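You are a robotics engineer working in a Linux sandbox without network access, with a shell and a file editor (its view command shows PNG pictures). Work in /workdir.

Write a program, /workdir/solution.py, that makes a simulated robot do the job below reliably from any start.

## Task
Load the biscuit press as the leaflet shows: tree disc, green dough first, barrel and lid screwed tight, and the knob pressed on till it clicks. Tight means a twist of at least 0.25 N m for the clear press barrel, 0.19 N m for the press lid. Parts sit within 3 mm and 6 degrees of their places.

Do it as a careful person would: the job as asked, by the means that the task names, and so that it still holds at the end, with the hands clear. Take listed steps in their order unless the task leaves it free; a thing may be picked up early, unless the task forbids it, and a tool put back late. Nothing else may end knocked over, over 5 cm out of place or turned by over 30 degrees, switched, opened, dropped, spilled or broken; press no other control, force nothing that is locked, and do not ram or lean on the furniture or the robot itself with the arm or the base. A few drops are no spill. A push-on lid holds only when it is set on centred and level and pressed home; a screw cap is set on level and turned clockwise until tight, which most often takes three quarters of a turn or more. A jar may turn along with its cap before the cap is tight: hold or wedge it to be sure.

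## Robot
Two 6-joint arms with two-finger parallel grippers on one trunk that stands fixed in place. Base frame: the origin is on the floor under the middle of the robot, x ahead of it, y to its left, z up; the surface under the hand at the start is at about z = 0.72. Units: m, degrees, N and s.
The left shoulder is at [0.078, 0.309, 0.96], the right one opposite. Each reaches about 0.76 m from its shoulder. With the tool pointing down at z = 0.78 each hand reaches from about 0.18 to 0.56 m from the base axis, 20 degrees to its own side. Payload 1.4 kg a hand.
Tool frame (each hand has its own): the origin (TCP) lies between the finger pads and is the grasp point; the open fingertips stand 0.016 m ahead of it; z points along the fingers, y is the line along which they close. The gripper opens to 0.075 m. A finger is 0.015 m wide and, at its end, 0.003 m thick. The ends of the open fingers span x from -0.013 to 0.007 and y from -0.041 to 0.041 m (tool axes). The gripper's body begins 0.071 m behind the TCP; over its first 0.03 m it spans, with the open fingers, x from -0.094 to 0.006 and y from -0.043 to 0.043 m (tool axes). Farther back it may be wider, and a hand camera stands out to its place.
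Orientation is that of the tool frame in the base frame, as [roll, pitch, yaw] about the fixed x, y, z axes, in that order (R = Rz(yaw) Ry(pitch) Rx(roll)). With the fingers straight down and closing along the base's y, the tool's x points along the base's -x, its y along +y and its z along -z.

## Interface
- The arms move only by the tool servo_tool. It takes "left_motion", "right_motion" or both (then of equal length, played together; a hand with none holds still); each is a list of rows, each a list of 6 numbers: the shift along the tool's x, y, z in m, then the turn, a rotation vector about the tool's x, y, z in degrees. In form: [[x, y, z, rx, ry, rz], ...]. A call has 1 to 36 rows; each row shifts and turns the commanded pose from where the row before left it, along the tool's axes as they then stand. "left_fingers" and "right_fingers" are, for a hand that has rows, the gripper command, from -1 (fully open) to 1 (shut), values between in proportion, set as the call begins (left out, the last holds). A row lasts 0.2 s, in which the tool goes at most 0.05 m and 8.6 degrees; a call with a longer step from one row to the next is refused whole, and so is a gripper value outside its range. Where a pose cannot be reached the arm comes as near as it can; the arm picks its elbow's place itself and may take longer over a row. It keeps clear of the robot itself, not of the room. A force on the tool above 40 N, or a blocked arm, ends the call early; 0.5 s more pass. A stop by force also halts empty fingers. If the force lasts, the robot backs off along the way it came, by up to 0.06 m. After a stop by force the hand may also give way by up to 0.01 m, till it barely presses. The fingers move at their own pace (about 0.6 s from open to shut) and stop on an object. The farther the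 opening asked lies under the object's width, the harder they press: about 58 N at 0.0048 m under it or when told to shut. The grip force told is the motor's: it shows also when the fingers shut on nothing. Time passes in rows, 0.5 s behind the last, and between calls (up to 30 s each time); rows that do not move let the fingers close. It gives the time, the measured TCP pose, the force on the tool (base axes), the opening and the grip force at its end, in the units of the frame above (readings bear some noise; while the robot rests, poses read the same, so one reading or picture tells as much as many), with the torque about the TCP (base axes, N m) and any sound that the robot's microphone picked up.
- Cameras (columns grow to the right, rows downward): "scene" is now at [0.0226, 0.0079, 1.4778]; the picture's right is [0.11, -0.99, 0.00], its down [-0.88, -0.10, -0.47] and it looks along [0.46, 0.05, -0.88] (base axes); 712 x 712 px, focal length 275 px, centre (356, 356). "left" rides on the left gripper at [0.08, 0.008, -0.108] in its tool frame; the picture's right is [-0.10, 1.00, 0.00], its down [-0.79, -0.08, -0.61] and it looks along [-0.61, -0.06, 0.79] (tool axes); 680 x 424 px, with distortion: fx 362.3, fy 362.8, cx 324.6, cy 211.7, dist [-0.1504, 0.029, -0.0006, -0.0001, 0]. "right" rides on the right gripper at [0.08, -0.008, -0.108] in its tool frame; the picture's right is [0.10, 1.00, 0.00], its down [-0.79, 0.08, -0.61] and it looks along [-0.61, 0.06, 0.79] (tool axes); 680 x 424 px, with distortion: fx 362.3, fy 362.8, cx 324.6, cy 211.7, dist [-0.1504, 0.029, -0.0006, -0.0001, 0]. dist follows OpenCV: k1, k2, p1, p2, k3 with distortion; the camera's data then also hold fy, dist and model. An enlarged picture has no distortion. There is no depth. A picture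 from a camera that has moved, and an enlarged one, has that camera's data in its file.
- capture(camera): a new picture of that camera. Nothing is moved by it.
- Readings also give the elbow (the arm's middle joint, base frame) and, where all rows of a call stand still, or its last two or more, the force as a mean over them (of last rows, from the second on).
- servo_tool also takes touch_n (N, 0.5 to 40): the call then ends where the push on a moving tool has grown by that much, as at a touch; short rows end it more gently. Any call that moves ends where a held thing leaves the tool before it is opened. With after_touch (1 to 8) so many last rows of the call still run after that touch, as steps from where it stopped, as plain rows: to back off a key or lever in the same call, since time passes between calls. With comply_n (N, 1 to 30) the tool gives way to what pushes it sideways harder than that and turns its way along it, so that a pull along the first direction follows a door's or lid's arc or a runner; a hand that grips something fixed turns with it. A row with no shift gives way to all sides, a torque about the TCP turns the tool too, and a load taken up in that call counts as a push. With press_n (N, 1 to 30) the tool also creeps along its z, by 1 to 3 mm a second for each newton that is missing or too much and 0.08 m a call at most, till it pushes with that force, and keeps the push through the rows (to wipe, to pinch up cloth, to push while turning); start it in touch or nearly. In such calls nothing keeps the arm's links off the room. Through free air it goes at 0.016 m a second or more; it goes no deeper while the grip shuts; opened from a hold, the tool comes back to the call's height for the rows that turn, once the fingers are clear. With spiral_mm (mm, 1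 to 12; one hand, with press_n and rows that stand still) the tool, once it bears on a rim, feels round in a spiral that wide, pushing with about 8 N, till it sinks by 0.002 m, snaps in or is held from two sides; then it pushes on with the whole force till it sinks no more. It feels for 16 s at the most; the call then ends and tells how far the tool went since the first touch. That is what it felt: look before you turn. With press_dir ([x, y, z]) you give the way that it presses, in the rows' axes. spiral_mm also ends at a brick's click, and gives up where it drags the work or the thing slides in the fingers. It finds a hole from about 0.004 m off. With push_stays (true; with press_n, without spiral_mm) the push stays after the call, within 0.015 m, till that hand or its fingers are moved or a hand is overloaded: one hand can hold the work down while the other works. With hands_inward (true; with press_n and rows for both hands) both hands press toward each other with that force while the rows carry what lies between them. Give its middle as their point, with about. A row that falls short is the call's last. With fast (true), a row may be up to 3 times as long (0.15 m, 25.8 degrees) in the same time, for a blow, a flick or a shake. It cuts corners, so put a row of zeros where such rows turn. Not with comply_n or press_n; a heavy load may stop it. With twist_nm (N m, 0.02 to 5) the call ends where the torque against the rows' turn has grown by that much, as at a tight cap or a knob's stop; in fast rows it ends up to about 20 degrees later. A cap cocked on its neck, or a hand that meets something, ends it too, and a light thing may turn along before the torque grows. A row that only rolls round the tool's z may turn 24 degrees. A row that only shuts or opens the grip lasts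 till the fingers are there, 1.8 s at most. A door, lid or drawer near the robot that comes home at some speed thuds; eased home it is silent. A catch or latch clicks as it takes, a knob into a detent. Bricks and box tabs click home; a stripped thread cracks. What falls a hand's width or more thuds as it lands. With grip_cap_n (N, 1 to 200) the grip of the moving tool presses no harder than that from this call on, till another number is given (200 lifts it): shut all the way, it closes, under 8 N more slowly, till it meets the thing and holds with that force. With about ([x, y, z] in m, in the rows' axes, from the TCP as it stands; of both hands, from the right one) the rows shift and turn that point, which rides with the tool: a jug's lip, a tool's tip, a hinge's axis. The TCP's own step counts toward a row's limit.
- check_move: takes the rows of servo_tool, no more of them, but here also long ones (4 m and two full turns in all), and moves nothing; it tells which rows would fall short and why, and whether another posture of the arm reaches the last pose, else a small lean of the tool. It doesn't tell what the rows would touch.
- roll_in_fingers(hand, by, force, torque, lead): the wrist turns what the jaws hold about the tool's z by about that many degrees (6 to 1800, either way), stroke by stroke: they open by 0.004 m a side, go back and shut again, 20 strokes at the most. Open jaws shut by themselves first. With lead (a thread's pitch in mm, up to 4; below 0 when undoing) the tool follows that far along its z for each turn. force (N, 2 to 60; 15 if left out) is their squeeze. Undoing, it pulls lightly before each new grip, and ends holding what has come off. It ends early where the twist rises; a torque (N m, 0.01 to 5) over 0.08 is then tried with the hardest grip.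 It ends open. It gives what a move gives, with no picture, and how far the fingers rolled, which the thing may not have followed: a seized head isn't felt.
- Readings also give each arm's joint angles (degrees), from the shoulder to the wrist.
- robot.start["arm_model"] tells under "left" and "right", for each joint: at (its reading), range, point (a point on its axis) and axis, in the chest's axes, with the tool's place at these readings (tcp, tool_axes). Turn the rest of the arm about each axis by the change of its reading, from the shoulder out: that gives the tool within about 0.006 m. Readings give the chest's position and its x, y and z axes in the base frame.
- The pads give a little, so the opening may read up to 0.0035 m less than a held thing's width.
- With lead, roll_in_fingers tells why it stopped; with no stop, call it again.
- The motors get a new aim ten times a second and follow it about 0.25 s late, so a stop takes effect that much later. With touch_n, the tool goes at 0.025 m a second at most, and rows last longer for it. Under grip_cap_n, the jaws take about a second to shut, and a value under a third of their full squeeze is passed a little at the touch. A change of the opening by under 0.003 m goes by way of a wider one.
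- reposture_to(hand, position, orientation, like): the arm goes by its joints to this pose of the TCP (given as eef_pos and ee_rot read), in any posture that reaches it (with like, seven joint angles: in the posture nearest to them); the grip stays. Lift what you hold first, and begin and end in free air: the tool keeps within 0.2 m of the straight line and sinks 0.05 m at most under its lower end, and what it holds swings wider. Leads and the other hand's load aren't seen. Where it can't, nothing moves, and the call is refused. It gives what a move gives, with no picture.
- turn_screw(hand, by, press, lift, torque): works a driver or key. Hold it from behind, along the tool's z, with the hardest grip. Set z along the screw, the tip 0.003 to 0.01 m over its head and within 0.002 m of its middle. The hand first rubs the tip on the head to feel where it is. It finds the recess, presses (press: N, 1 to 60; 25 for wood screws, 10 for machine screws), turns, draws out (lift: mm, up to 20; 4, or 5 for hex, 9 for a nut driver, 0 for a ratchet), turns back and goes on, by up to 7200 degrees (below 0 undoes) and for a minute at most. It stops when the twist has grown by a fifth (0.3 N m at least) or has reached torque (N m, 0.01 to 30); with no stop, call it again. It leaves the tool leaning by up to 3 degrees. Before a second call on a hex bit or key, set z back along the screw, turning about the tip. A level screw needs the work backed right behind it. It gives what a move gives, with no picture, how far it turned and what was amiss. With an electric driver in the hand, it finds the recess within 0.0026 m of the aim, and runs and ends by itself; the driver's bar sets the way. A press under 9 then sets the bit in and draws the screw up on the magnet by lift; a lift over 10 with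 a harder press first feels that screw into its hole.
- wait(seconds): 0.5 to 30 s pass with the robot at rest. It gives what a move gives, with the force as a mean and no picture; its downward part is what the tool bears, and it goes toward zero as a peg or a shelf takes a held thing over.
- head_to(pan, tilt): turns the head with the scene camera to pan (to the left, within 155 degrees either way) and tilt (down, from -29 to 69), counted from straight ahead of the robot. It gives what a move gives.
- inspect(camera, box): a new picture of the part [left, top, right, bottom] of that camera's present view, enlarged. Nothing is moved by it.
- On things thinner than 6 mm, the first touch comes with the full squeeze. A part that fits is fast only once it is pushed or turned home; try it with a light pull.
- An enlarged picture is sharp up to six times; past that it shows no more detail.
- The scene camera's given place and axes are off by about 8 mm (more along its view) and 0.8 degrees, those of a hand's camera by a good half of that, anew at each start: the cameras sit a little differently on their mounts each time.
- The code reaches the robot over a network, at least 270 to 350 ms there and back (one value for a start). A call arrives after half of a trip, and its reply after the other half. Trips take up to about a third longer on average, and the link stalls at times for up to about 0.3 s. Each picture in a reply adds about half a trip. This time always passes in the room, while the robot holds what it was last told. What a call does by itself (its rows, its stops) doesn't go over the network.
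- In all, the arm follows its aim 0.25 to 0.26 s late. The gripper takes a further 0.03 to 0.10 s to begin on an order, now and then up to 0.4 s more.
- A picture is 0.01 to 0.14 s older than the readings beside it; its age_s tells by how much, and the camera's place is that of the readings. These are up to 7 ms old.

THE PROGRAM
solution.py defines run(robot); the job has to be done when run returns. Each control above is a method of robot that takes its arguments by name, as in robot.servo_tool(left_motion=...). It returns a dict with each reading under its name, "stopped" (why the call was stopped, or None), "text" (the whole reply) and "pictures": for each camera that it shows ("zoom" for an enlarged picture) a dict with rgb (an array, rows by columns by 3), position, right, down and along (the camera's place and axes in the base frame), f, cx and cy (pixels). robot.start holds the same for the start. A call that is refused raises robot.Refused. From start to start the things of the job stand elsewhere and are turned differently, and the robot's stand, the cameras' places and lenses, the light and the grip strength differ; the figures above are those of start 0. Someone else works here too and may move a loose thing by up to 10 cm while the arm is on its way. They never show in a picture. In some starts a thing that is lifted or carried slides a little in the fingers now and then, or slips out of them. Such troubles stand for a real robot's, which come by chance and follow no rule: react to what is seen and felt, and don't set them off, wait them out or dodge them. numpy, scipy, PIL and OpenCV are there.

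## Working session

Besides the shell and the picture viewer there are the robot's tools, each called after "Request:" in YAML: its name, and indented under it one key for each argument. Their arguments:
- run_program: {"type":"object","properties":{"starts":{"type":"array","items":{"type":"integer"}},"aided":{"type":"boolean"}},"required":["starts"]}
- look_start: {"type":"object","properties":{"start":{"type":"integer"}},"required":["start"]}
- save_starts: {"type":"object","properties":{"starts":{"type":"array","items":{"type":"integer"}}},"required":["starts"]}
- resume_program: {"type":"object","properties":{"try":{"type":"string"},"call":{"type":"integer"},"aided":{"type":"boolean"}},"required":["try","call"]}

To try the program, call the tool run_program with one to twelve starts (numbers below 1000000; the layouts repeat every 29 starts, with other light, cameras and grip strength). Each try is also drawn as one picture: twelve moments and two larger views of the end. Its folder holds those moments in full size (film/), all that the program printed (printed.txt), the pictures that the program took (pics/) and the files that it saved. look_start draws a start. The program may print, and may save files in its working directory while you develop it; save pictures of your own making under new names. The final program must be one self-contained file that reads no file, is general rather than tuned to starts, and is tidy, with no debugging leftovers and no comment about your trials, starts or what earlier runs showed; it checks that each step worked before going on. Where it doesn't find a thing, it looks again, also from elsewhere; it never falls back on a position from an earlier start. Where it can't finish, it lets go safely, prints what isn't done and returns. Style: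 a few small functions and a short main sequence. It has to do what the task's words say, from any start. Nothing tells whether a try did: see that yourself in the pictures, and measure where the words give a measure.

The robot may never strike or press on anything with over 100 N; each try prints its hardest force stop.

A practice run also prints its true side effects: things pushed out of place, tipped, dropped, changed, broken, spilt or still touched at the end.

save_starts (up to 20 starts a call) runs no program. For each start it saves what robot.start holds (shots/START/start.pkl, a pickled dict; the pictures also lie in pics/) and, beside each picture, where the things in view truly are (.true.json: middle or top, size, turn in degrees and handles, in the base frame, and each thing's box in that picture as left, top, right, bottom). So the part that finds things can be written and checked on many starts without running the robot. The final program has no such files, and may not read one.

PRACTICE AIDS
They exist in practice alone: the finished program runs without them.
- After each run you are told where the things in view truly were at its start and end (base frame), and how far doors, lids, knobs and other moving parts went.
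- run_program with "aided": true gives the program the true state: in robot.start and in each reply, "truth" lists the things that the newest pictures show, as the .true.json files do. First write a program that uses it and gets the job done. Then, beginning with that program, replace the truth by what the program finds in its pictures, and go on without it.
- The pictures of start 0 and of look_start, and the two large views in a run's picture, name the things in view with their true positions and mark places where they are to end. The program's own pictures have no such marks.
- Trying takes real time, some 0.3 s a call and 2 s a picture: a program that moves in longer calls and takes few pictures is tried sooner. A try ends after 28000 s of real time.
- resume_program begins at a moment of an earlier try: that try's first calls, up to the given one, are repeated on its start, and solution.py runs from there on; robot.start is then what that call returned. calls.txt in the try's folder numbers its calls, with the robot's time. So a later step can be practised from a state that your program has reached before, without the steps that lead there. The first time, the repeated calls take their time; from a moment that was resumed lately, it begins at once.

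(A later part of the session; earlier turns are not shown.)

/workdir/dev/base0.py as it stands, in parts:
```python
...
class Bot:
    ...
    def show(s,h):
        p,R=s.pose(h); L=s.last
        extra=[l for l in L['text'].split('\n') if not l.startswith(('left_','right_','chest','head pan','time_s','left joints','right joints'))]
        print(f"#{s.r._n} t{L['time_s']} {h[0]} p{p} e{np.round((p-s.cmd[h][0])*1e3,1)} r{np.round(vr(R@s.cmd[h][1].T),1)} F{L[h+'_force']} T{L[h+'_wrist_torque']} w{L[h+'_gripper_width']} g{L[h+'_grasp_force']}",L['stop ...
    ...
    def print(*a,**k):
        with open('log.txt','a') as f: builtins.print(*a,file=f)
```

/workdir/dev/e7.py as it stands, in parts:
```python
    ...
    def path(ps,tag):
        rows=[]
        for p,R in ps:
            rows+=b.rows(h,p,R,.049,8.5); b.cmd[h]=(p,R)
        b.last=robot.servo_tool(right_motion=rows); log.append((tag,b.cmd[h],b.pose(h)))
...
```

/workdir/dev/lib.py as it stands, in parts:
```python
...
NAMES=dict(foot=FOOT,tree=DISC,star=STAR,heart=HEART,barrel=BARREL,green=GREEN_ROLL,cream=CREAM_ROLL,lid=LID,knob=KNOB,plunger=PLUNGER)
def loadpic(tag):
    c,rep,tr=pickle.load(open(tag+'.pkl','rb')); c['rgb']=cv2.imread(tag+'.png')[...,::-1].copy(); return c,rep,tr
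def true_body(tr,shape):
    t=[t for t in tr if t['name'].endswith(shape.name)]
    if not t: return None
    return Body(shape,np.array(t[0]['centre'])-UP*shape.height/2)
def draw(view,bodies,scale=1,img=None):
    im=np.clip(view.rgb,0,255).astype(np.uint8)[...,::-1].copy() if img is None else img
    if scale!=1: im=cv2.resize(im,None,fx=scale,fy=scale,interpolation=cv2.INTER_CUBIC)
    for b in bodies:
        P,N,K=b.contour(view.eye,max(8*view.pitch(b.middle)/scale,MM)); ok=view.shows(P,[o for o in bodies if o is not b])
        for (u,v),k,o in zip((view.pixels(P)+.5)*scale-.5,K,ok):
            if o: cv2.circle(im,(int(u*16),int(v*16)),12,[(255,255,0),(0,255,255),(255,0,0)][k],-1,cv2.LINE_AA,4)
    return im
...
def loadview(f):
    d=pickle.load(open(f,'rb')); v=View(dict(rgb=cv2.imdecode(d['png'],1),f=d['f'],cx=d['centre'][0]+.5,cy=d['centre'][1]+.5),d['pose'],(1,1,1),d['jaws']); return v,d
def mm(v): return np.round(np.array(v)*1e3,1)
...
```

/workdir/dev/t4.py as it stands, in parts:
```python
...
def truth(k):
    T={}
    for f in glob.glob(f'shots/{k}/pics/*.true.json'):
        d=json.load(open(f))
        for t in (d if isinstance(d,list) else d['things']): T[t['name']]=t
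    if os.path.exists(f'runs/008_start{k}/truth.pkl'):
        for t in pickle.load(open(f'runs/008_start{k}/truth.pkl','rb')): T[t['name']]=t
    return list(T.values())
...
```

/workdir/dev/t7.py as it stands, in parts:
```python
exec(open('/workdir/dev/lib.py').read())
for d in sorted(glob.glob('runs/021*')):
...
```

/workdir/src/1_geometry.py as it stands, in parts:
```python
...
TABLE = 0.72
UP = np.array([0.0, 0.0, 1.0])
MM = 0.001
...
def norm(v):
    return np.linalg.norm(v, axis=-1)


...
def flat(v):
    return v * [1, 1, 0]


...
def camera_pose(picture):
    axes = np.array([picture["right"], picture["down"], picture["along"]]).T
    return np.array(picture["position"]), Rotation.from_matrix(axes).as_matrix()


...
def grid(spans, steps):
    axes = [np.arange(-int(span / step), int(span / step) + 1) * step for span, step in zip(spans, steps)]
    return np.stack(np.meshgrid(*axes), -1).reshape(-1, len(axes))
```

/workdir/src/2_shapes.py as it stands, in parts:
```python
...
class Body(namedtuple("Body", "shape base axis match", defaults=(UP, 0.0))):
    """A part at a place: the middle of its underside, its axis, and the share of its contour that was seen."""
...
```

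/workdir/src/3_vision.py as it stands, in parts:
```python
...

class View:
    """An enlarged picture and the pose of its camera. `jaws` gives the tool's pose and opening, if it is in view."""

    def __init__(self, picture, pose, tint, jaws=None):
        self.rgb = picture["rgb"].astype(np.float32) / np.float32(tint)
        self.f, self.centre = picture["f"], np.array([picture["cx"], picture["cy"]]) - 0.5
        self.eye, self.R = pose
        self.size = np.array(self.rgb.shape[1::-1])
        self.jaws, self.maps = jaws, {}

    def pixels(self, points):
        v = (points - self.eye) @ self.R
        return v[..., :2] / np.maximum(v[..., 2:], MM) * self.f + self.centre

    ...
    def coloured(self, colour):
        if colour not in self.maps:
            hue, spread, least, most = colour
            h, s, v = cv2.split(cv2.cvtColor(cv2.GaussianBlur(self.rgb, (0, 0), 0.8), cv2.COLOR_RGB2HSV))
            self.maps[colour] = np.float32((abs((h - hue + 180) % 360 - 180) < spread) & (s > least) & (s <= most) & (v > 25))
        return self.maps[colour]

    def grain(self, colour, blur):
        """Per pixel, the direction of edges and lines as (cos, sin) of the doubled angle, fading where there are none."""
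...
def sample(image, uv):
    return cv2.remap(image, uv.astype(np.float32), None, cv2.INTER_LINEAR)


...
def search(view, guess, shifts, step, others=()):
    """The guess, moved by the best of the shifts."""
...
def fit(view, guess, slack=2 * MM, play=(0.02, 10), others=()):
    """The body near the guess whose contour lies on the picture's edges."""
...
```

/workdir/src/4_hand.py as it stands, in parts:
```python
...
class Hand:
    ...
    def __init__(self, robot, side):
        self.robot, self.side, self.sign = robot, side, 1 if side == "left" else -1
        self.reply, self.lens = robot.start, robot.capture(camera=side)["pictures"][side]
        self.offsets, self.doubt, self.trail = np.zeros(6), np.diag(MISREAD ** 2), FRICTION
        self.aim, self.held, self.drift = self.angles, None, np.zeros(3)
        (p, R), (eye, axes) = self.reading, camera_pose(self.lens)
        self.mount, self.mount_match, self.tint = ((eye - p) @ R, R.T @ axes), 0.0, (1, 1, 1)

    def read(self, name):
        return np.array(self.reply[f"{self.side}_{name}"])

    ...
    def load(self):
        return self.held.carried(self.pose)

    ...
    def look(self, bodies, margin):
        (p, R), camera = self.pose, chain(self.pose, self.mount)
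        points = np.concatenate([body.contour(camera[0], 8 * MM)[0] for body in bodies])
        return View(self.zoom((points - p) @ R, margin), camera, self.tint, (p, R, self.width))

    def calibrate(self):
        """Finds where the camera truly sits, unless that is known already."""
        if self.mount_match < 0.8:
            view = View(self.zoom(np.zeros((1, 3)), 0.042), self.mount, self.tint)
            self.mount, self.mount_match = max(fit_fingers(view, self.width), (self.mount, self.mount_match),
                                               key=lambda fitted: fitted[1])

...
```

Request:
run_program:
  starts: [31,32,34,37,39,40,47,44,45]
  aided: true

```text
start 31: the program ran to its end; ended at 13 s after 12 calls; force stops 0; side effects: none; picture: runs/030_start31/film.png
truly, at the start (base frame, m): biscuit press foot middle [0.473, 0.039, 0.733], turned 33.0 degrees; tree disc middle [0.508, 0.219, 0.741], turned -89.0 degrees; green dough roll middle [0.385, 0.173, 0.737], turned 141.0 degrees; cream dough roll middle [0.703, -0.068, 0.737], turned 10.0 degrees; press plunger middle [0.57, -0.088, 0.767], turned -177.0 degrees; clear press barrel middle [0.702, 0.193, 0.769], turned 52.0 degrees; press lid middle [0.531, -0.163, 0.728], turned 143.0 degrees; plunger knob middle [0.625, -0.189, 0.733], turned -12.0 degrees; heart disc middle [0.506, 0.299, 0.741], turned -89.0 degrees; star disc middle [0.51, 0.139, 0.741], turned -89.0 degrees; disc holder middle [0.508, 0.219, 0.73], turned 1.0 degrees
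truly, at the end (base frame, m): biscuit press foot middle [0.473, 0.039, 0.733], turned 33.0 degrees; tree disc middle [0.508, 0.219, 0.741], turned -89.0 degrees; green dough roll middle [0.385, 0.173, 0.737], turned 141.0 degrees; cream dough roll middle [0.703, -0.068, 0.737], turned 10.0 degrees; press plunger middle [0.57, -0.088, 0.767], turned -177.0 degrees; clear press barrel middle [0.702, 0.193, 0.769], turned 52.0 degrees; press lid middle [0.531, -0.163, 0.728], turned 143.0 degrees; plunger knob middle [0.625, -0.189, 0.733], turned -12.0 degrees; heart disc middle [0.506, 0.299, 0.741], turned -89.0 degrees; disc holder middle [0.508, 0.219, 0.73], turned 1.0 degrees

start 32: the program ran to its end; ended at 14 s after 12 calls; force stops 0; side effects: none; picture: runs/030_start32/film.png
truly, at the start (base frame, m): biscuit press foot middle [0.343, 0.131, 0.733], turned -151.0 degrees; tree disc middle [0.316, 0.344, 0.741], turned -119.0 degrees; green dough roll middle [0.484, 0.151, 0.737], turned 41.0 degrees; cream dough roll middle [0.493, 0.088, 0.737], turned -12.0 degrees; press plunger middle [0.628, 0.193, 0.767], turned 85.0 degrees; clear press barrel middle [0.524, 0.025, 0.769], turned -89.0 degrees; press lid middle [0.581, -0.196, 0.728], turned 151.0 degrees; plunger knob middle [0.451, -0.123, 0.733], turned 80.0 degrees; star disc middle [0.277, 0.274, 0.741], turned -119.0 degrees; disc holder middle [0.316, 0.344, 0.73], turned -29.0 degrees; heart disc middle [0.354, 0.415, 0.741], turned -119.0 degrees; dough board middle [0.51, 0.31, 0.724], turned 0.0 degrees
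truly, at the end (base frame, m): biscuit press foot middle [0.343, 0.131, 0.733], turned -151.0 degrees; tree disc middle [0.316, 0.344, 0.741], turned -119.0 degrees; green dough roll middle [0.484, 0.151, 0.737], turned 41.0 degrees; cream dough roll middle [0.493, 0.088, 0.737], turned -12.0 degrees; press plunger middle [0.628, 0.193, 0.767], turned 85.0 degrees; clear press barrel middle [0.524, 0.025, 0.769], turned -89.0 degrees; press lid middle [0.581, -0.196, 0.728], turned 151.0 degrees; plunger knob middle [0.451, -0.123, 0.733], turned 80.0 degrees; heart disc middle [0.354, 0.415, 0.741], turned -119.0 degrees; disc holder middle [0.316, 0.344, 0.73], turned -29.0 degrees; star disc middle [0.277, 0.274, 0.741], turned -119.0 degrees; dough board middle [0.51, 0.31, 0.724], turned 0.0 degrees; icing pen pack middle [0.4, -0.84, 0.75], turned -95.0 degrees; sprinkle tin middle [0.31, -0.88, 0.753], turned -90.0 degrees

start 34: the program ran to its end; ended at 14 s after 12 calls; force stops 0; side effects: none; picture: runs/030_start34/film.png
truly, at the start (base frame, m): biscuit press foot middle [0.576, -0.007, 0.733], turned -17.0 degrees; tree disc middle [0.393, 0.197, 0.741], turned -88.0 degrees; green dough roll middle [0.328, 0.016, 0.737], turned 12.0 degrees; cream dough roll middle [0.449, 0.011, 0.737], turned -118.0 degrees; press plunger middle [0.446, -0.21, 0.767], turned -56.0 degrees; clear press barrel middle [0.343, -0.196, 0.769], turned 33.0 degrees; press lid middle [0.412, -0.376, 0.728], turned 42.0 degrees; plunger knob middle [0.547, -0.114, 0.733], turned 81.0 degrees; star disc middle [0.396, 0.117, 0.741], turned -88.0 degrees; disc holder middle [0.393, 0.197, 0.73], turned 2.0 degrees; heart disc middle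 [0.391, 0.277, 0.741], turned -88.0 degrees; dough board middle [0.51, 0.16, 0.724], turned 0.0 degrees
truly, at the end (base frame, m): biscuit press foot middle [0.576, -0.007, 0.733], turned -17.0 degrees; tree disc middle [0.393, 0.197, 0.741], turned -88.0 degrees; green dough roll middle [0.328, 0.016, 0.737], turned 12.0 degrees; cream dough roll middle [0.449, 0.011, 0.737], turned -118.0 degrees; press plunger middle [0.446, -0.21, 0.767], turned -56.0 degrees; clear press barrel middle [0.343, -0.196, 0.769], turned 33.0 degrees; press lid middle [0.412, -0.376, 0.728], turned 42.0 degrees; plunger knob middle [0.547, -0.114, 0.733], turned 81.0 degrees; heart disc middle [0.391, 0.277, 0.741], turned -88.0 degrees; disc holder middle [0.393, 0.197, 0.73], turned 2.0 degrees

start 37: the program ran to its end; ended at 14 s after 12 calls; force stops 0; side effects: none; picture: runs/030_start37/film.png
truly, at the start (base frame, m): biscuit press foot middle [0.498, -0.196, 0.733], turned -82.0 degrees; tree disc middle [0.453, 0.2, 0.741], turned -97.0 degrees; green dough roll middle [0.338, 0.013, 0.737], turned -128.0 degrees; cream dough roll middle [0.331, -0.059, 0.737], turned -109.0 degrees; press plunger middle [0.367, -0.166, 0.767], turned -155.0 degrees; clear press barrel middle [0.519, -0.042, 0.769], turned 34.0 degrees; press lid middle [0.651, -0.319, 0.728], turned 132.0 degrees; plunger knob middle [0.4, -0.257, 0.733], turned -6.0 degrees; star disc middle [0.443, 0.121, 0.741], turned -97.0 degrees; disc holder middle [0.453, 0.2, 0.73], turned -7.0 degrees; heart disc middle [0.464, 0.279, 0.741], turned -97.0 degrees; dough board middle [0.56, 0.16, 0.724], turned 0.0 degrees
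truly, at the end (base frame, m): biscuit press foot middle [0.498, -0.196, 0.733], turned -82.0 degrees; tree disc middle [0.453, 0.2, 0.741], turned -97.0 degrees; green dough roll middle [0.338, 0.013, 0.737], turned -128.0 degrees; cream dough roll middle [0.331, -0.059, 0.737], turned -109.0 degrees; press plunger middle [0.367, -0.166, 0.767], turned -155.0 degrees; clear press barrel middle [0.519, -0.042, 0.769], turned 34.0 degrees; press lid middle [0.651, -0.319, 0.728], turned 132.0 degrees; plunger knob middle [0.4, -0.257, 0.733], turned -6.0 degrees; heart disc middle [0.464, 0.279, 0.741], turned -97.0 degrees; disc holder middle [0.453, 0.2, 0.73], turned -7.0 degrees

start 39: the program ran to its end; ended at 13 s after 12 calls; force stops 0; side effects: none; picture: runs/030_start39/film.png
truly, at the start (base frame, m): biscuit press foot middle [0.494, -0.274, 0.733], turned 147.0 degrees; tree disc middle [0.395, 0.206, 0.741], turned -102.0 degrees; green dough roll middle [0.611, 0.163, 0.737], turned 137.0 degrees; cream dough roll middle [0.394, -0.159, 0.737], turned -83.0 degrees; press plunger middle [0.335, -0.429, 0.767], turned 162.0 degrees; clear press barrel middle [0.256, -0.338, 0.769], turned 59.0 degrees; press lid middle [0.457, -0.059, 0.728], turned -58.0 degrees; plunger knob middle [0.334, -0.03, 0.733], turned -99.0 degrees; star disc middle [0.379, 0.128, 0.741], turned -102.0 degrees; disc holder middle [0.395, 0.206, 0.73], turned -12.0 degrees; dough board middle [0.51, 0.16, 0.724], turned 0.0 degrees; heart disc middle [0.411, 0.284, 0.741], turned -102.0 degrees
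truly, at the end (base frame, m): biscuit press foot middle [0.494, -0.274, 0.733], turned 147.0 degrees; tree disc middle [0.395, 0.206, 0.741], turned -102.0 degrees; green dough roll middle [0.611, 0.163, 0.737], turned 137.0 degrees; cream dough roll middle [0.394, -0.159, 0.737], turned -83.0 degrees; press plunger middle [0.335, -0.429, 0.767], turned 162.0 degrees; clear press barrel middle [0.256, -0.338, 0.769], turned 59.0 degrees; press lid middle [0.457, -0.059, 0.728], turned -58.0 degrees; plunger knob middle [0.334, -0.03, 0.733], turned -99.0 degrees; heart disc middle [0.411, 0.284, 0.741], turned -102.0 degrees; disc holder middle [0.395, 0.206, 0.73], turned -12.0 degrees; star disc middle [0.379, 0.128, 0.741], turned -102.0 degrees

start 40: the program ran to its end; ended at 11 s after 12 calls; force stops 0; side effects: none; picture: runs/030_start40/film.png
truly, at the start (base frame, m): biscuit press foot middle [0.348, -0.154, 0.733], turned 93.0 degrees; tree disc middle [0.365, 0.176, 0.741], turned -66.0 degrees; green dough roll middle [0.623, 0.073, 0.737], turned -51.0 degrees; cream dough roll middle [0.576, 0.271, 0.745], turned 20.0 degrees; press plunger middle [0.631, -0.175, 0.767], turned 131.0 degrees; clear press barrel middle [0.444, -0.155, 0.769], turned -86.0 degrees; press lid middle [0.524, -0.136, 0.728], turned 69.0 degrees; plunger knob middle [0.42, 0.013, 0.733], turned 119.0 degrees; heart disc middle [0.332, 0.249, 0.741], turned -66.0 degrees; disc holder middle [0.365, 0.176, 0.73], turned 24.0 degrees; dough board middle [0.569, 0.243, 0.724], turned 8.0 degrees; star disc middle [0.398, 0.104, 0.741], turned -66.0 degrees
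truly, at the end (base frame, m): biscuit press foot middle [0.348, -0.154, 0.733], turned 93.0 degrees; tree disc middle [0.365, 0.176, 0.741], turned -66.0 degrees; green dough roll middle [0.623, 0.073, 0.737], turned -51.0 degrees; cream dough roll middle [0.576, 0.271, 0.745], turned 20.0 degrees; press plunger middle [0.631, -0.175, 0.767], turned 131.0 degrees; clear press barrel middle [0.444, -0.155, 0.769], turned -86.0 degrees; press lid middle [0.524, -0.136, 0.728], turned 69.0 degrees; plunger knob middle [0.42, 0.013, 0.733], turned 119.0 degrees; heart disc middle [0.332, 0.249, 0.741], turned -66.0 degrees; disc holder middle [0.365, 0.176, 0.73], turned 24.0 degrees; dough board middle [0.569, 0.243, 0.724], turned 8.0 degrees

start 47: the program ran to its end; ended at 13 s after 12 calls; force stops 0; side effects: none; picture: runs/030_start47/film.png
truly, at the start (base frame, m): biscuit press foot middle [0.498, -0.321, 0.733], turned -38.0 degrees; tree disc middle [0.334, 0.107, 0.741], turned -121.0 degrees; green dough roll middle [0.324, 0.339, 0.737], turned 20.0 degrees; cream dough roll middle [0.51, 0.028, 0.737], turned 146.0 degrees; press plunger middle [0.454, -0.13, 0.767], turned 6.0 degrees; clear press barrel middle [0.622, -0.259, 0.769], turned -165.0 degrees; press lid middle [0.34, -0.126, 0.728], turned 52.0 degrees; plunger knob middle [0.557, -0.117, 0.733], turned 29.0 degrees; star disc middle [0.293, 0.039, 0.741], turned -121.0 degrees; disc holder middle [0.334, 0.107, 0.73], turned -31.0 degrees; heart disc middle [0.376, 0.176, 0.741], turned -121.0 degrees; dough board middle [0.51, 0.21, 0.724], turned 0.0 degrees
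truly, at the end (base frame, m): biscuit press foot middle [0.498, -0.321, 0.733], turned -38.0 degrees; tree disc middle [0.334, 0.107, 0.741], turned -121.0 degrees; green dough roll middle [0.324, 0.339, 0.737], turned 20.0 degrees; cream dough roll middle [0.51, 0.028, 0.737], turned 146.0 degrees; press plunger middle [0.454, -0.13, 0.767], turned 6.0 degrees; clear press barrel middle [0.622, -0.259, 0.769], turned -165.0 degrees; press lid middle [0.34, -0.126, 0.728], turned 52.0 degrees; plunger knob middle [0.557, -0.117, 0.733], turned 29.0 degrees; heart disc middle [0.376, 0.176, 0.741], turned -121.0 degrees; dough board middle [0.51, 0.21, 0.724], turned 0.0 degrees

start 44: the program ran to its end; ended at 13 s after 12 calls; force stops 0; side effects: none; picture: runs/030_start44/film.png
truly, at the start (base frame, m): biscuit press foot middle [0.48, 0.144, 0.733], turned -148.0 degrees; tree disc middle [0.278, 0.161, 0.741], turned -61.0 degrees; green dough roll middle [0.412, 0.215, 0.737], turned -75.0 degrees; cream dough roll middle [0.213, 0.34, 0.737], turned 154.0 degrees; press plunger middle [0.607, -0.042, 0.767], turned -93.0 degrees; clear press barrel middle [0.426, 0.071, 0.769], turned 51.0 degrees; press lid middle [0.53, 0.265, 0.728], turned -113.0 degrees; plunger knob middle [0.598, 0.184, 0.733], turned -36.0 degrees; heart disc middle [0.24, 0.231, 0.741], turned -61.0 degrees; disc holder middle [0.278, 0.161, 0.73], turned 29.0 degrees; star disc middle [0.317, 0.091, 0.741], turned -61.0 degrees; dough board middle [0.354, 0.368, 0.724], turned 45.0 degrees; leaflet middle [0.623, 0.506, 0.853], turned -47.0 degrees
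truly, at the end (base frame, m): biscuit press foot middle [0.48, 0.144, 0.733], turned -148.0 degrees; tree disc middle [0.278, 0.161, 0.741], turned -61.0 degrees; green dough roll middle [0.412, 0.215, 0.737], turned -75.0 degrees; cream dough roll middle [0.213, 0.34, 0.737], turned 154.0 degrees; press plunger middle [0.607, -0.042, 0.767], turned -93.0 degrees; clear press barrel middle [0.426, 0.071, 0.769], turned 51.0 degrees; press lid middle [0.53, 0.265, 0.728], turned -113.0 degrees; plunger knob middle [0.598, 0.184, 0.733], turned -36.0 degrees; dough board middle [0.354, 0.368, 0.724], turned 45.0 degrees; leaflet middle [0.623, 0.506, 0.853], turned -47.0 degrees; heart disc middle [0.24, 0.231, 0.741], turned -61.0 degrees; disc holder middle [0.278, 0.161, 0.73], turned 29.0 degrees

start 45: the program ran to its end; ended at 14 s after 12 calls; force stops 0; side effects: none; picture: runs/030_start45/film.png
truly, at the start (base frame, m): biscuit press foot middle [0.403, 0.056, 0.733], turned -32.0 degrees; tree disc middle [0.42, 0.419, 0.741], turned -92.0 degrees; green dough roll middle [0.52, 0.229, 0.737], turned 67.0 degrees; cream dough roll middle [0.212, 0.32, 0.737], turned -97.0 degrees; press plunger middle [0.504, -0.046, 0.767], turned 88.0 degrees; clear press barrel middle [0.336, 0.208, 0.769], turned -102.0 degrees; press lid middle [0.583, 0.131, 0.728], turned 134.0 degrees; plunger knob middle [0.439, 0.149, 0.733], turned -179.0 degrees; star disc middle [0.417, 0.339, 0.741], turned -92.0 degrees; disc holder middle [0.42, 0.419, 0.73], turned -2.0 degrees; dough board middle [0.51, 0.41, 0.724], turned 0.0 degrees; heart disc middle [0.423, 0.499, 0.741], turned -92.0 degrees; leaflet middle [0.761, 0.275, 0.853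], turned -87.0 degrees
truly, at the end (base frame, m): biscuit press foot middle [0.403, 0.056, 0.733], turned -32.0 degrees; tree disc middle [0.42, 0.419, 0.741], turned -92.0 degrees; green dough roll middle [0.52, 0.229, 0.737], turned 67.0 degrees; cream dough roll middle [0.212, 0.32, 0.737], turned -97.0 degrees; press plunger middle [0.504, -0.046, 0.767], turned 88.0 degrees; clear press barrel middle [0.336, 0.208, 0.769], turned -102.0 degrees; press lid middle [0.583, 0.131, 0.728], turned 134.0 degrees; plunger knob middle [0.439, 0.149, 0.733], turned -179.0 degrees; heart disc middle [0.423, 0.499, 0.741], turned -92.0 degrees; disc holder middle [0.42, 0.419, 0.73], turned -2.0 degrees; star disc middle [0.417, 0.339, 0.741], turned -92.0 degrees; dough board middle [0.51, 0.41, 0.724], turned 0.0 degrees; icing pen pack middle [0.4, -0.74, 0.75], turned -95.0 degrees; sprinkle tin middle [0.31, -0.78, 0.753], turned -90.0 degrees; ginger star pack middle [0.495, -0.745, 0.753], turned -86.0 degrees; red pizza box inner wall middle [0.41, -0.856, 0.741], turned to -0.0 degrees (shut 90.0, open 0.0)
truly, parts that move: red pizza box inner wall turns from 90 (shut) to 0 (open) degrees: -0 at the start, -0 to -0 on the way, -0 at the end
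```

```bash
cd /workdir; python3 - <<'E'
p='src/3_vision.py'; s=open(p).read()
s=s.replace('''class View:
    """An enlarged picture and the pose of its camera. `jaws` gives the tool's pose and opening, if it is in view."""

    def __init__(self, picture, pose, tint, jaws=None):
        self.rgb = picture["rgb"].astype(np.float32) / np.float32(tint)
''','''def balanced(rgb):
    """The picture without the colour cast that its greyest pixels show."""
    some = rgb[::7, ::7].reshape(-1, 3) + 1.0
    some = some[(some.min(1) > 0.7 * some.max(1)) & (some.min(1) > 60) & (some.max(1) < 250)]
    cast = np.median(some / some.mean(1, keepdims=True), 0) if len(some) > 200 else 1
    return np.float32(rgb / cast)


class View:
    """An enlarged picture and the pose of its camera. `jaws` gives the tool's pose and opening, if it is in view."""

    def __init__(self, picture, pose, jaws=None):
        self.rgb = balanced(picture["rgb"])
''')
open(p,'w').write(s)
p='src/4_hand.py'; s=open(p).read()
s=s.replace('self.mount, self.mount_match, self.tint = ((eye - p) @ R, R.T @ axes), 0.0, (1, 1, 1)','self.mount, self.mount_match = ((eye - p) @ R, R.T @ axes), 0.0').replace('camera, self.tint, (p','camera, (p').replace('self.mount, self.tint)','self.mount)')
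open(p,'w').write(s)
p='dev/lib.py'; s=open(p).read()
s=s.replace("d['pose'],(1,1,1),d['jaws']","d['pose'],d['jaws']")
s+='''def pano(d):
    if os.path.exists(d+'/pano.pkl'):
        a,b,tr=pickle.load(open(d+'/pano.pkl','rb')); a['rgb']=cv2.imread(d+'/pano.png')[...,::-1].copy()
    else:
        a,_,_=loadpic(d+'/half_0'); b,_,_=loadpic(d+'/half_1'); tr=pickle.load(open(d+'/truth.pkl','rb')); k=a['f']/b['f']
        im=cv2.warpAffine(b['rgb'],np.array([[k,0,a['cx']-.5-k*(b['cx']-.5)],[0,k,a['cy']-.5-k*(b['cy']-.5)]]),(int(a['cx']+k*(712-b['cx']))-1,712),flags=cv2.INTER_CUBIC,borderMode=cv2.BORDER_REPLICATE)
        im[:,:705]=a['rgb'][:,:705]; a['rgb']=im
    return View(a,camera_pose(a)),tr
PANOS=sorted(glob.glob('/workdir/runs/008_start*')+glob.glob('/workdir/runs/030_start*'))
'''
open(p,'w').write(s)
E
python3 - <<'E'
exec(open('/workdir/dev/lib.py').read())
ims=[]
for d in PANOS[12:18]:
    v,tr=pano(d); ims.append(cv2.resize(draw(v,[]),(900,450),interpolation=cv2.INTER_AREA))
print(v.f,v.size)
cv2.imwrite('/workdir/tmp/m.png',np.vstack([np.hstack(ims[i:i+2]) for i in range(0,6,2)]))
E
tail -qn1 runs/030*/log.txt
```

```text
890.2 [1424  712]
[np.float64(0.8), np.float64(0.9333333333333333)]
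[np.float64(0.8666666666666667), np.float64(0.85)]
[np.float64(0.9166666666666666), np.float64(0.8833333333333333)]
[np.float64(0.9166666666666666), np.float64(0.9166666666666666)]
[np.float64(0.9), np.float64(0.9083333333333333)]
[np.float64(0.9666666666666667), np.float64(0.8583333333333333)]
[np.float64(0.9083333333333333), np.float64(0.9)]
[np.float64(0.8666666666666667), np.float64(0.8083333333333333)]
[np.float64(0.9333333333333333), np.float64(0.9)]
```

View /workdir/tmp/m.png

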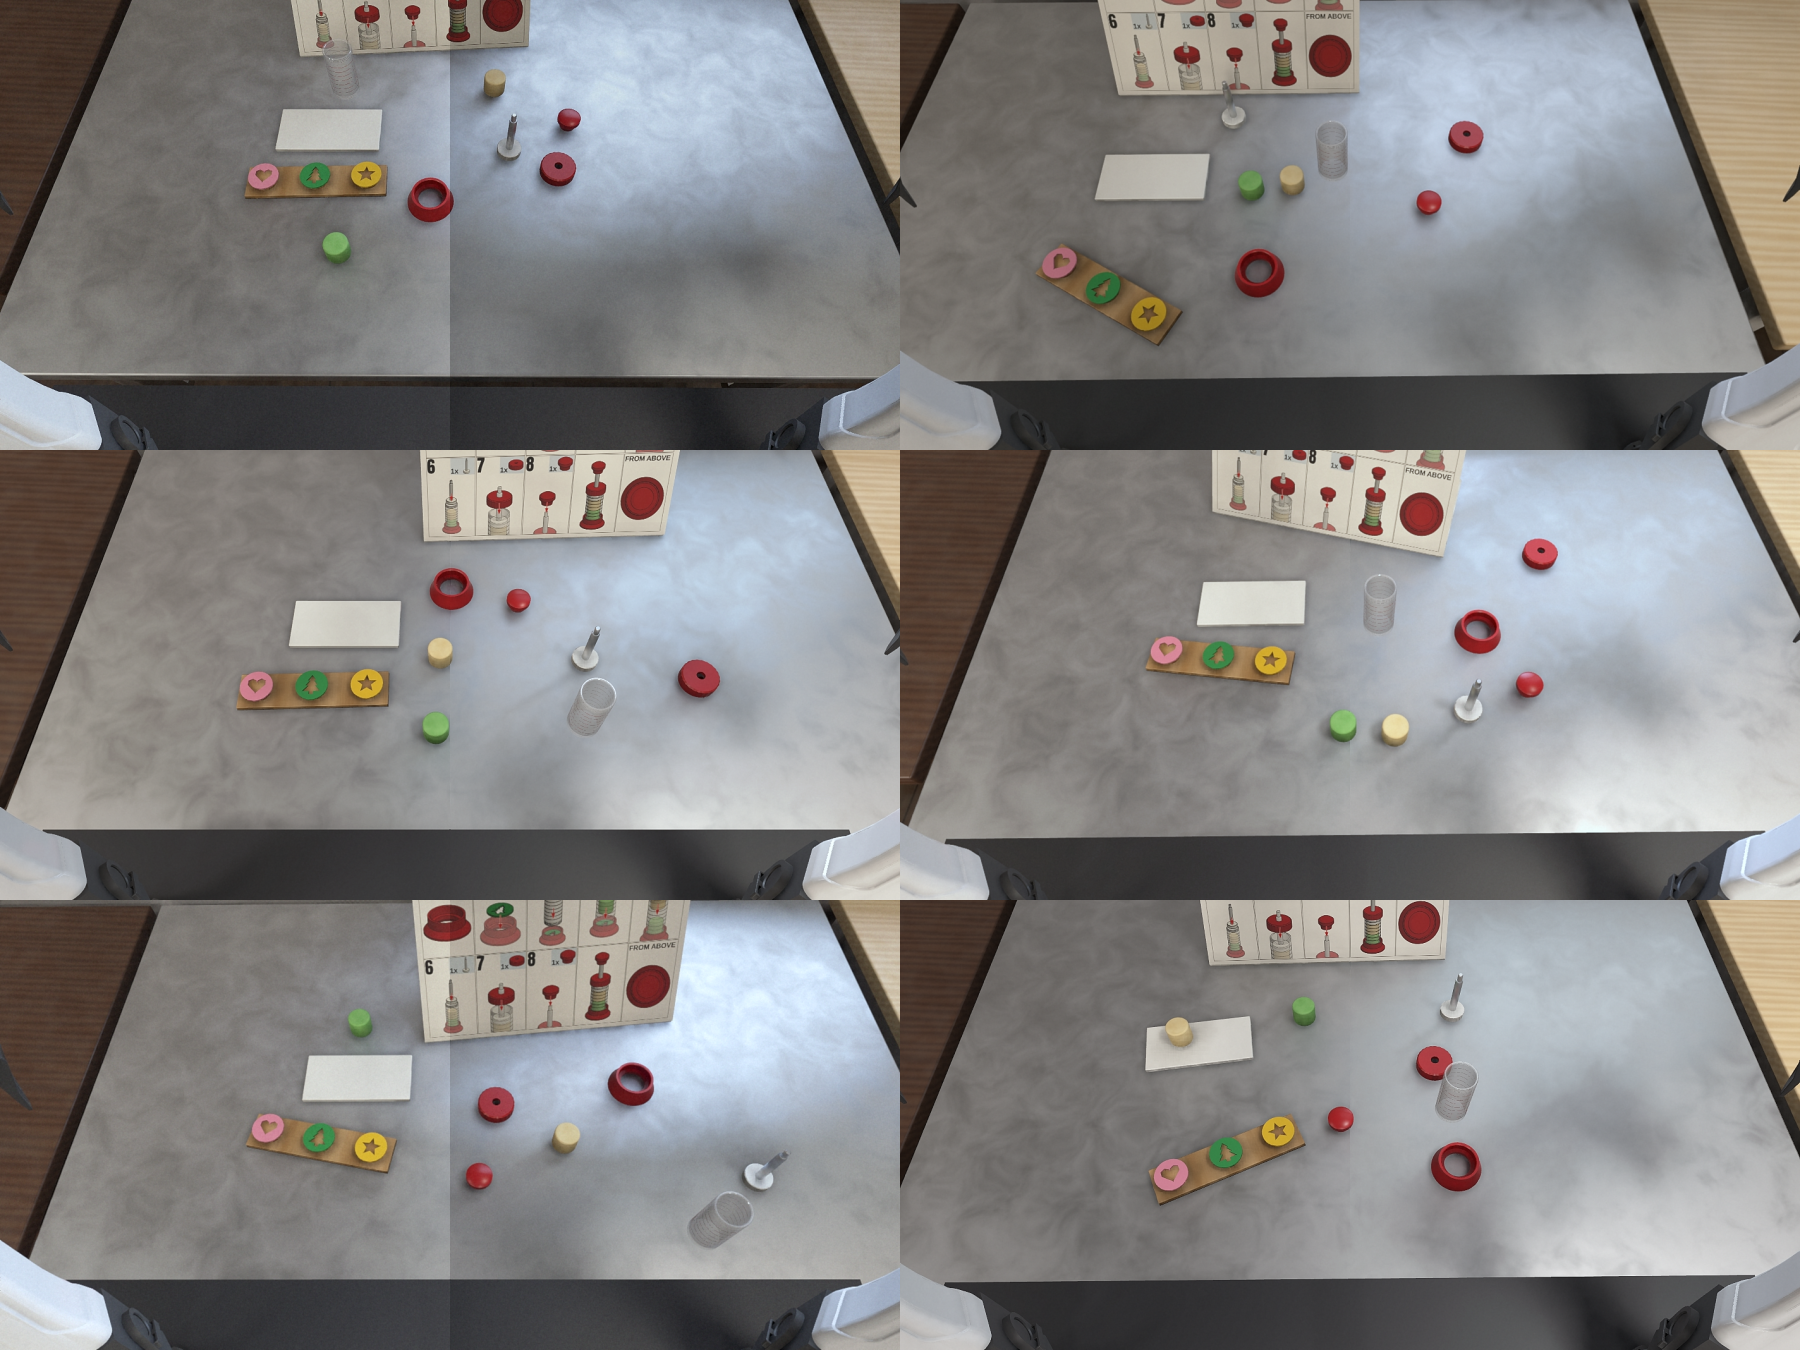

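```bash
cd /workdir; cat > dev/t9.py <<'E'
exec(open('/workdir/dev/lib.py').read())
def scan(view, guesses):
    shifts, found = grid([0.04, 0.04, 0], [0.002, 0.002, 1]), []
    for guess in guesses:
        some = shifts[sample(view.busy(guess.shape.colour), view.pixels(guess.middle + shifts)[None])[0] > 0.3]
        found += [search(view, guess, some, 1.5 * MM)] if len(some) else []
    return sorted(found, key=lambda b: -b.match)
def busy(self,colour):
    if ('busy',colour) not in self.maps:
        self.maps['busy',colour]=cv2.dilate(self.coloured(colour),np.ones((41,41))) if colour else 2*cv2.blur(norm(self.grain(None,1.0)),(41,41))
    return self.maps['busy',colour]
View.busy=busy
CELLS=grid([.33,.65,0],[.08,.08,1])+[.5,0,TABLE]
if __name__=='__main__':
  for d in PANOS[int(sys.argv[1])::int(sys.argv[2])]:
    v,tr=pano(d); o=d.split('start')[1]; t0=time.time()
    if 'pano' in str(os.listdir(d)): v.rgb[:,712:]*=np.median(v.rgb[:,708:712].mean(1)/v.rgb[:,712:716].mean(1),0)
    for n,s in NAMES.items():
        t=true_body(tr,s)
        f=scan(v,[Body(s,c+UP*(.02 if s.height<.004 else 0)) for c in CELLS])
        if t is None: t=f[0]
        good=[b for b in f if norm(flat(b.base-t.base))<.03]; bad=[b for b in f if norm(flat(b.base-t.base))>.045][:3]
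        g=fit(v,good[0],2*MM,(.004,30 if 'roll' in s.name else 3)); bb=[fit(v,b,2*MM,(.004,30 if 'roll' in s.name else 3)) for b in bad]
        o+=f" |{n[:3]} {good[0].match*100:.0f}/{max([b.match for b in bad]+[0])*100:.0f} {g.match*100:.0f}/{max([b.match for b in bb]+[0])*100:.0f}"
    print(o,round(time.time()-t0),round((v.busy(None)>.3).mean(),2))
E
(python3 dev/t9.py 0 2 > tmp/a.txt & python3 dev/t9.py 1 2 > tmp/b.txt; wait); cat tmp/a.txt tmp/b.txt
```

```text
0 |foo 52/22 76/31 |tre 63/25 87/56 |sta 57/0 100/0 |hea 60/13 98/51 |bar 35/50 61/22 |gre 24/26 94/54 |cre 57/26 91/47 |lid 51/23 98/50 |kno 54/24 91/43 |plu 73/47 89/50 5 0.54
12 |foo 56/22 84/34 |tre 65/15 88/50 |sta 51/0 95/19 |hea 62/13 98/63 |bar 53/39 70/18 |gre 62/14 100/51 |cre 45/10 98/46 |lid 56/24 97/52 |kno 53/24 92/45 |plu 75/48 82/45 5 0.57
14 |foo 60/8 86/39 |tre 63/18 87/47 |sta 45/0 98/39 |hea 62/13 100/39 |bar 51/38 74/20 |gre 63/20 92/48 |cre 60/14 91/58 |lid 54/26 96/47 |kno 39/20 87/37 |plu 74/40 88/57 4 0.37
16 |foo 57/22 81/45 |tre 61/16 100/54 |sta 51/0 100/33 |hea 57/10 97/47 |bar 35/42 64/24 |gre 59/12 94/50 |cre 38/10 98/38 |lid 56/20 96/51 |kno 58/23 92/42 |plu 72/38 89/50 5 0.53
4 |foo 60/18 84/41 |tre 61/17 98/40 |sta 43/0 100/38 |hea 68/29 100/44 |bar 34/34 51/27 |gre 60/13 95/51 |cre 63/9 94/65 |lid 56/25 97/45 |kno 56/27 93/51 |plu 69/44 93/47 5 0.57
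7 |foo 60/22 85/39 |tre 63/16 92/50 |sta 57/0 100/39 |hea 64/11 98/73 |bar 53/34 78/27 |gre 60/36 91/62 |cre 54/12 79/56 |lid 53/25 98/56 |kno 39/24 79/71 |plu 69/45 86/56 4 0.38
31 |foo 59/8 84/44 |tre 64/23 85/46 |sta 58/0 100/42 |hea 59/33 98/55 |bar 28/35 71/23 |gre 62/16 96/59 |cre 52/14 96/56 |lid 53/24 97/62 |kno 30/21 87/56 |plu 68/45 91/63 4 0.42
34 |foo 68/29 85/42 |tre 59/24 89/44 |sta 49/0 100/0 |hea 61/24 100/54 |bar 43/34 36/26 |gre 58/25 85/51 |cre 55/15 100/44 |lid 53/30 99/53 |kno 68/24 89/50 |plu 75/50 95/44 5 0.54
39 |foo 44/27 90/41 |tre 62/17 79/51 |sta 54/0 81/0 |hea 57/20 89/65 |bar 41/34 70/26 |gre 65/29 95/60 |cre 39/13 92/51 |lid 50/27 94/55 |kno 54/24 92/54 |plu 69/50 91/48 5 0.51
44 |foo 58/22 86/43 |tre 55/18 92/44 |sta 47/0 100/35 |hea 57/17 98/59 |bar 40/33 67/27 |gre 62/36 95/75 |cre 62/17 100/54 |lid 59/24 57/47 |kno 66/22 84/50 |plu 74/41 90/53 5 0.59
47 |foo 49/27 80/35 |tre 66/16 75/39 |sta 54/0 100/0 |hea 60/15 100/65 |bar 43/49 67/20 |gre 57/41 90/44 |cre 58/16 89/64 |lid 49/27 95/47 |kno 52/21 89/41 |plu 73/45 86/34 4 0.55
1 |foo 56/21 81/40 |tre 60/15 87/55 |sta 56/0 95/20 |hea 60/10 78/67 |bar 49/44 71/26 |gre 55/16 98/50 |cre 61/12 80/42 |lid 56/22 98/57 |kno 41/23 95/51 |plu 71/47 78/59 5 0.52
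13 |foo 56/24 80/41 |tre 62/17 80/46 |sta 56/0 100/40 |hea 63/7 100/57 |bar 50/46 76/29 |gre 55/34 81/45 |cre 54/14 92/46 |lid 50/21 94/52 |kno 54/24 92/49 |plu 71/42 86/53 5 0.42
15 |foo 46/23 85/36 |tre 60/16 79/37 |sta 52/0 100/29 |hea 56/32 100/40 |bar 47/37 64/18 |gre 51/38 100/46 |cre 54/22 91/51 |lid 47/24 96/46 |kno 28/21 85/33 |plu 77/42 86/44 6 0.64
17 |foo 59/23 84/62 |tre 64/15 90/46 |sta 57/0 100/35 |hea 63/30 100/62 |bar 46/54 73/23 |gre 62/39 97/52 |cre 62/17 94/42 |lid 55/20 98/45 |kno 51/24 88/54 |plu 57/44 86/48 5 0.55
6 |foo 57/23 83/36 |tre 59/16 95/49 |sta 45/0 100/32 |hea 61/28 100/51 |bar 45/36 62/19 |gre 61/39 94/46 |cre 58/12 100/40 |lid 47/25 82/48 |kno 39/22 80/38 |plu 60/43 86/56 4 0.45
9 |foo 58/8 83/28 |tre 53/16 96/40 |sta 34/0 93/37 |hea 55/11 89/55 |bar 39/33 68/24 |gre 62/13 81/63 |cre 0/16 15/42 |lid 52/25 54/49 |kno 57/20 84/36 |plu 70/40 89/45 4 0.48
32 |foo 59/24 79/44 |tre 59/17 88/48 |sta 42/0 100/24 |hea 59/38 100/49 |bar 40/48 68/20 |gre 60/21 100/40 |cre 57/12 91/47 |lid 54/22 97/41 |kno 52/26 87/39 |plu 67/46 86/46 6 0.53
37 |foo 57/23 87/48 |tre 61/26 81/49 |sta 45/0 100/0 |hea 61/36 100/70 |bar 39/35 70/20 |gre 60/22 91/50 |cre 59/13 86/49 |lid 63/25 97/51 |kno 41/25 88/41 |plu 75/47 92/42 5 0.53
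40 |foo 63/21 79/43 |tre 55/18 88/50 |sta 48/0 100/32 |hea 57/9 100/65 |bar 45/51 74/26 |gre 67/37 97/54 |cre 68/13 89/47 |lid 46/22 70/42 |kno 62/25 93/29 |plu 73/48 91/50 5 0.56
45 |foo 62/22 82/50 |tre 59/18 96/49 |sta 47/0 100/26 |hea 57/11 100/44 |bar 39/45 67/22 |gre 60/13 95/58 |cre 63/10 100/37 |lid 60/21 96/51 |kno 63/25 88/44 |plu 73/44 92/43 5 0.57
```

```bash
cd /workdir; cat > tmp/a.py <<'E'
exec(open('/workdir/dev/t9.py').read().split("if __name__")[0])
ims=[]
for k,n in (('9','cream'),('9','lid'),('44','lid'),('34','barrel'),('4','barrel'),('7','knob'),('40','lid'),('15','knob')):
    v,tr=pano([d for d in PANOS if d.endswith('start'+k)][0]); s=NAMES[n]; t=true_body(tr,s)
    f=scan(v,[Body(s,c) for c in CELLS]); good=[b for b in f if norm(flat(b.base-t.base))<.03]; g=fit(v,good[0],2*MM,(.004,3))
    u=v.pixels(t.middle).astype(int); im=draw(v,[g],3); ims.append(im[max(u[1]*3-210,0):,u[0]*3-210:][:420,:420])
    if n=='cream': print(cv2.cvtColor(v.rgb[u[1]-24:u[1]+25:8,u[0]-16:u[0]+17:8],cv2.COLOR_RGB2HSV).round(2).reshape(7,-1))
cv2.imwrite('/workdir/tmp/m.png',np.vstack([np.hstack(ims[:4]),np.hstack(ims[4:])]))
E
python3 tmp/a.py
```

```text
[[ 43.28   0.28 205.31  44.47   0.27 211.93  45.43   0.27 217.6   45.39   0.21 173.14   3.26   0.   140.97]
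 [ 39.99   0.4  160.84  39.54   0.41 166.51  41.99   0.36 167.46  42.2    0.33 145.7  223.56   0.01 138.33]
 [ 39.02   0.38 127.72  39.48   0.4  152.32  39.96   0.39 145.7   41.39   0.38 122.99 293.45   0.01 137.27]
 [ 37.31   0.31 105.96  39.12   0.42 123.94  41.43   0.39 125.83 132.99   0.   120.56  43.75   0.01 143.81]
 [ 11.62   0.06 124.89  39.45   0.03 109.75   5.7    0.02 123.94   9.13   0.   140.02  53.27   0.01 145.7 ]
 [ 21.17   0.07 129.62  29.87   0.04 132.46  47.86   0.02 139.08  42.92   0.01 142.86 192.12   0.01 147.91]
 [ 45.2    0.03 133.4   44.86   0.03 132.46  26.73   0.02 140.02  90.2    0.01 141.49 219.75   0.01 145.78]]
```

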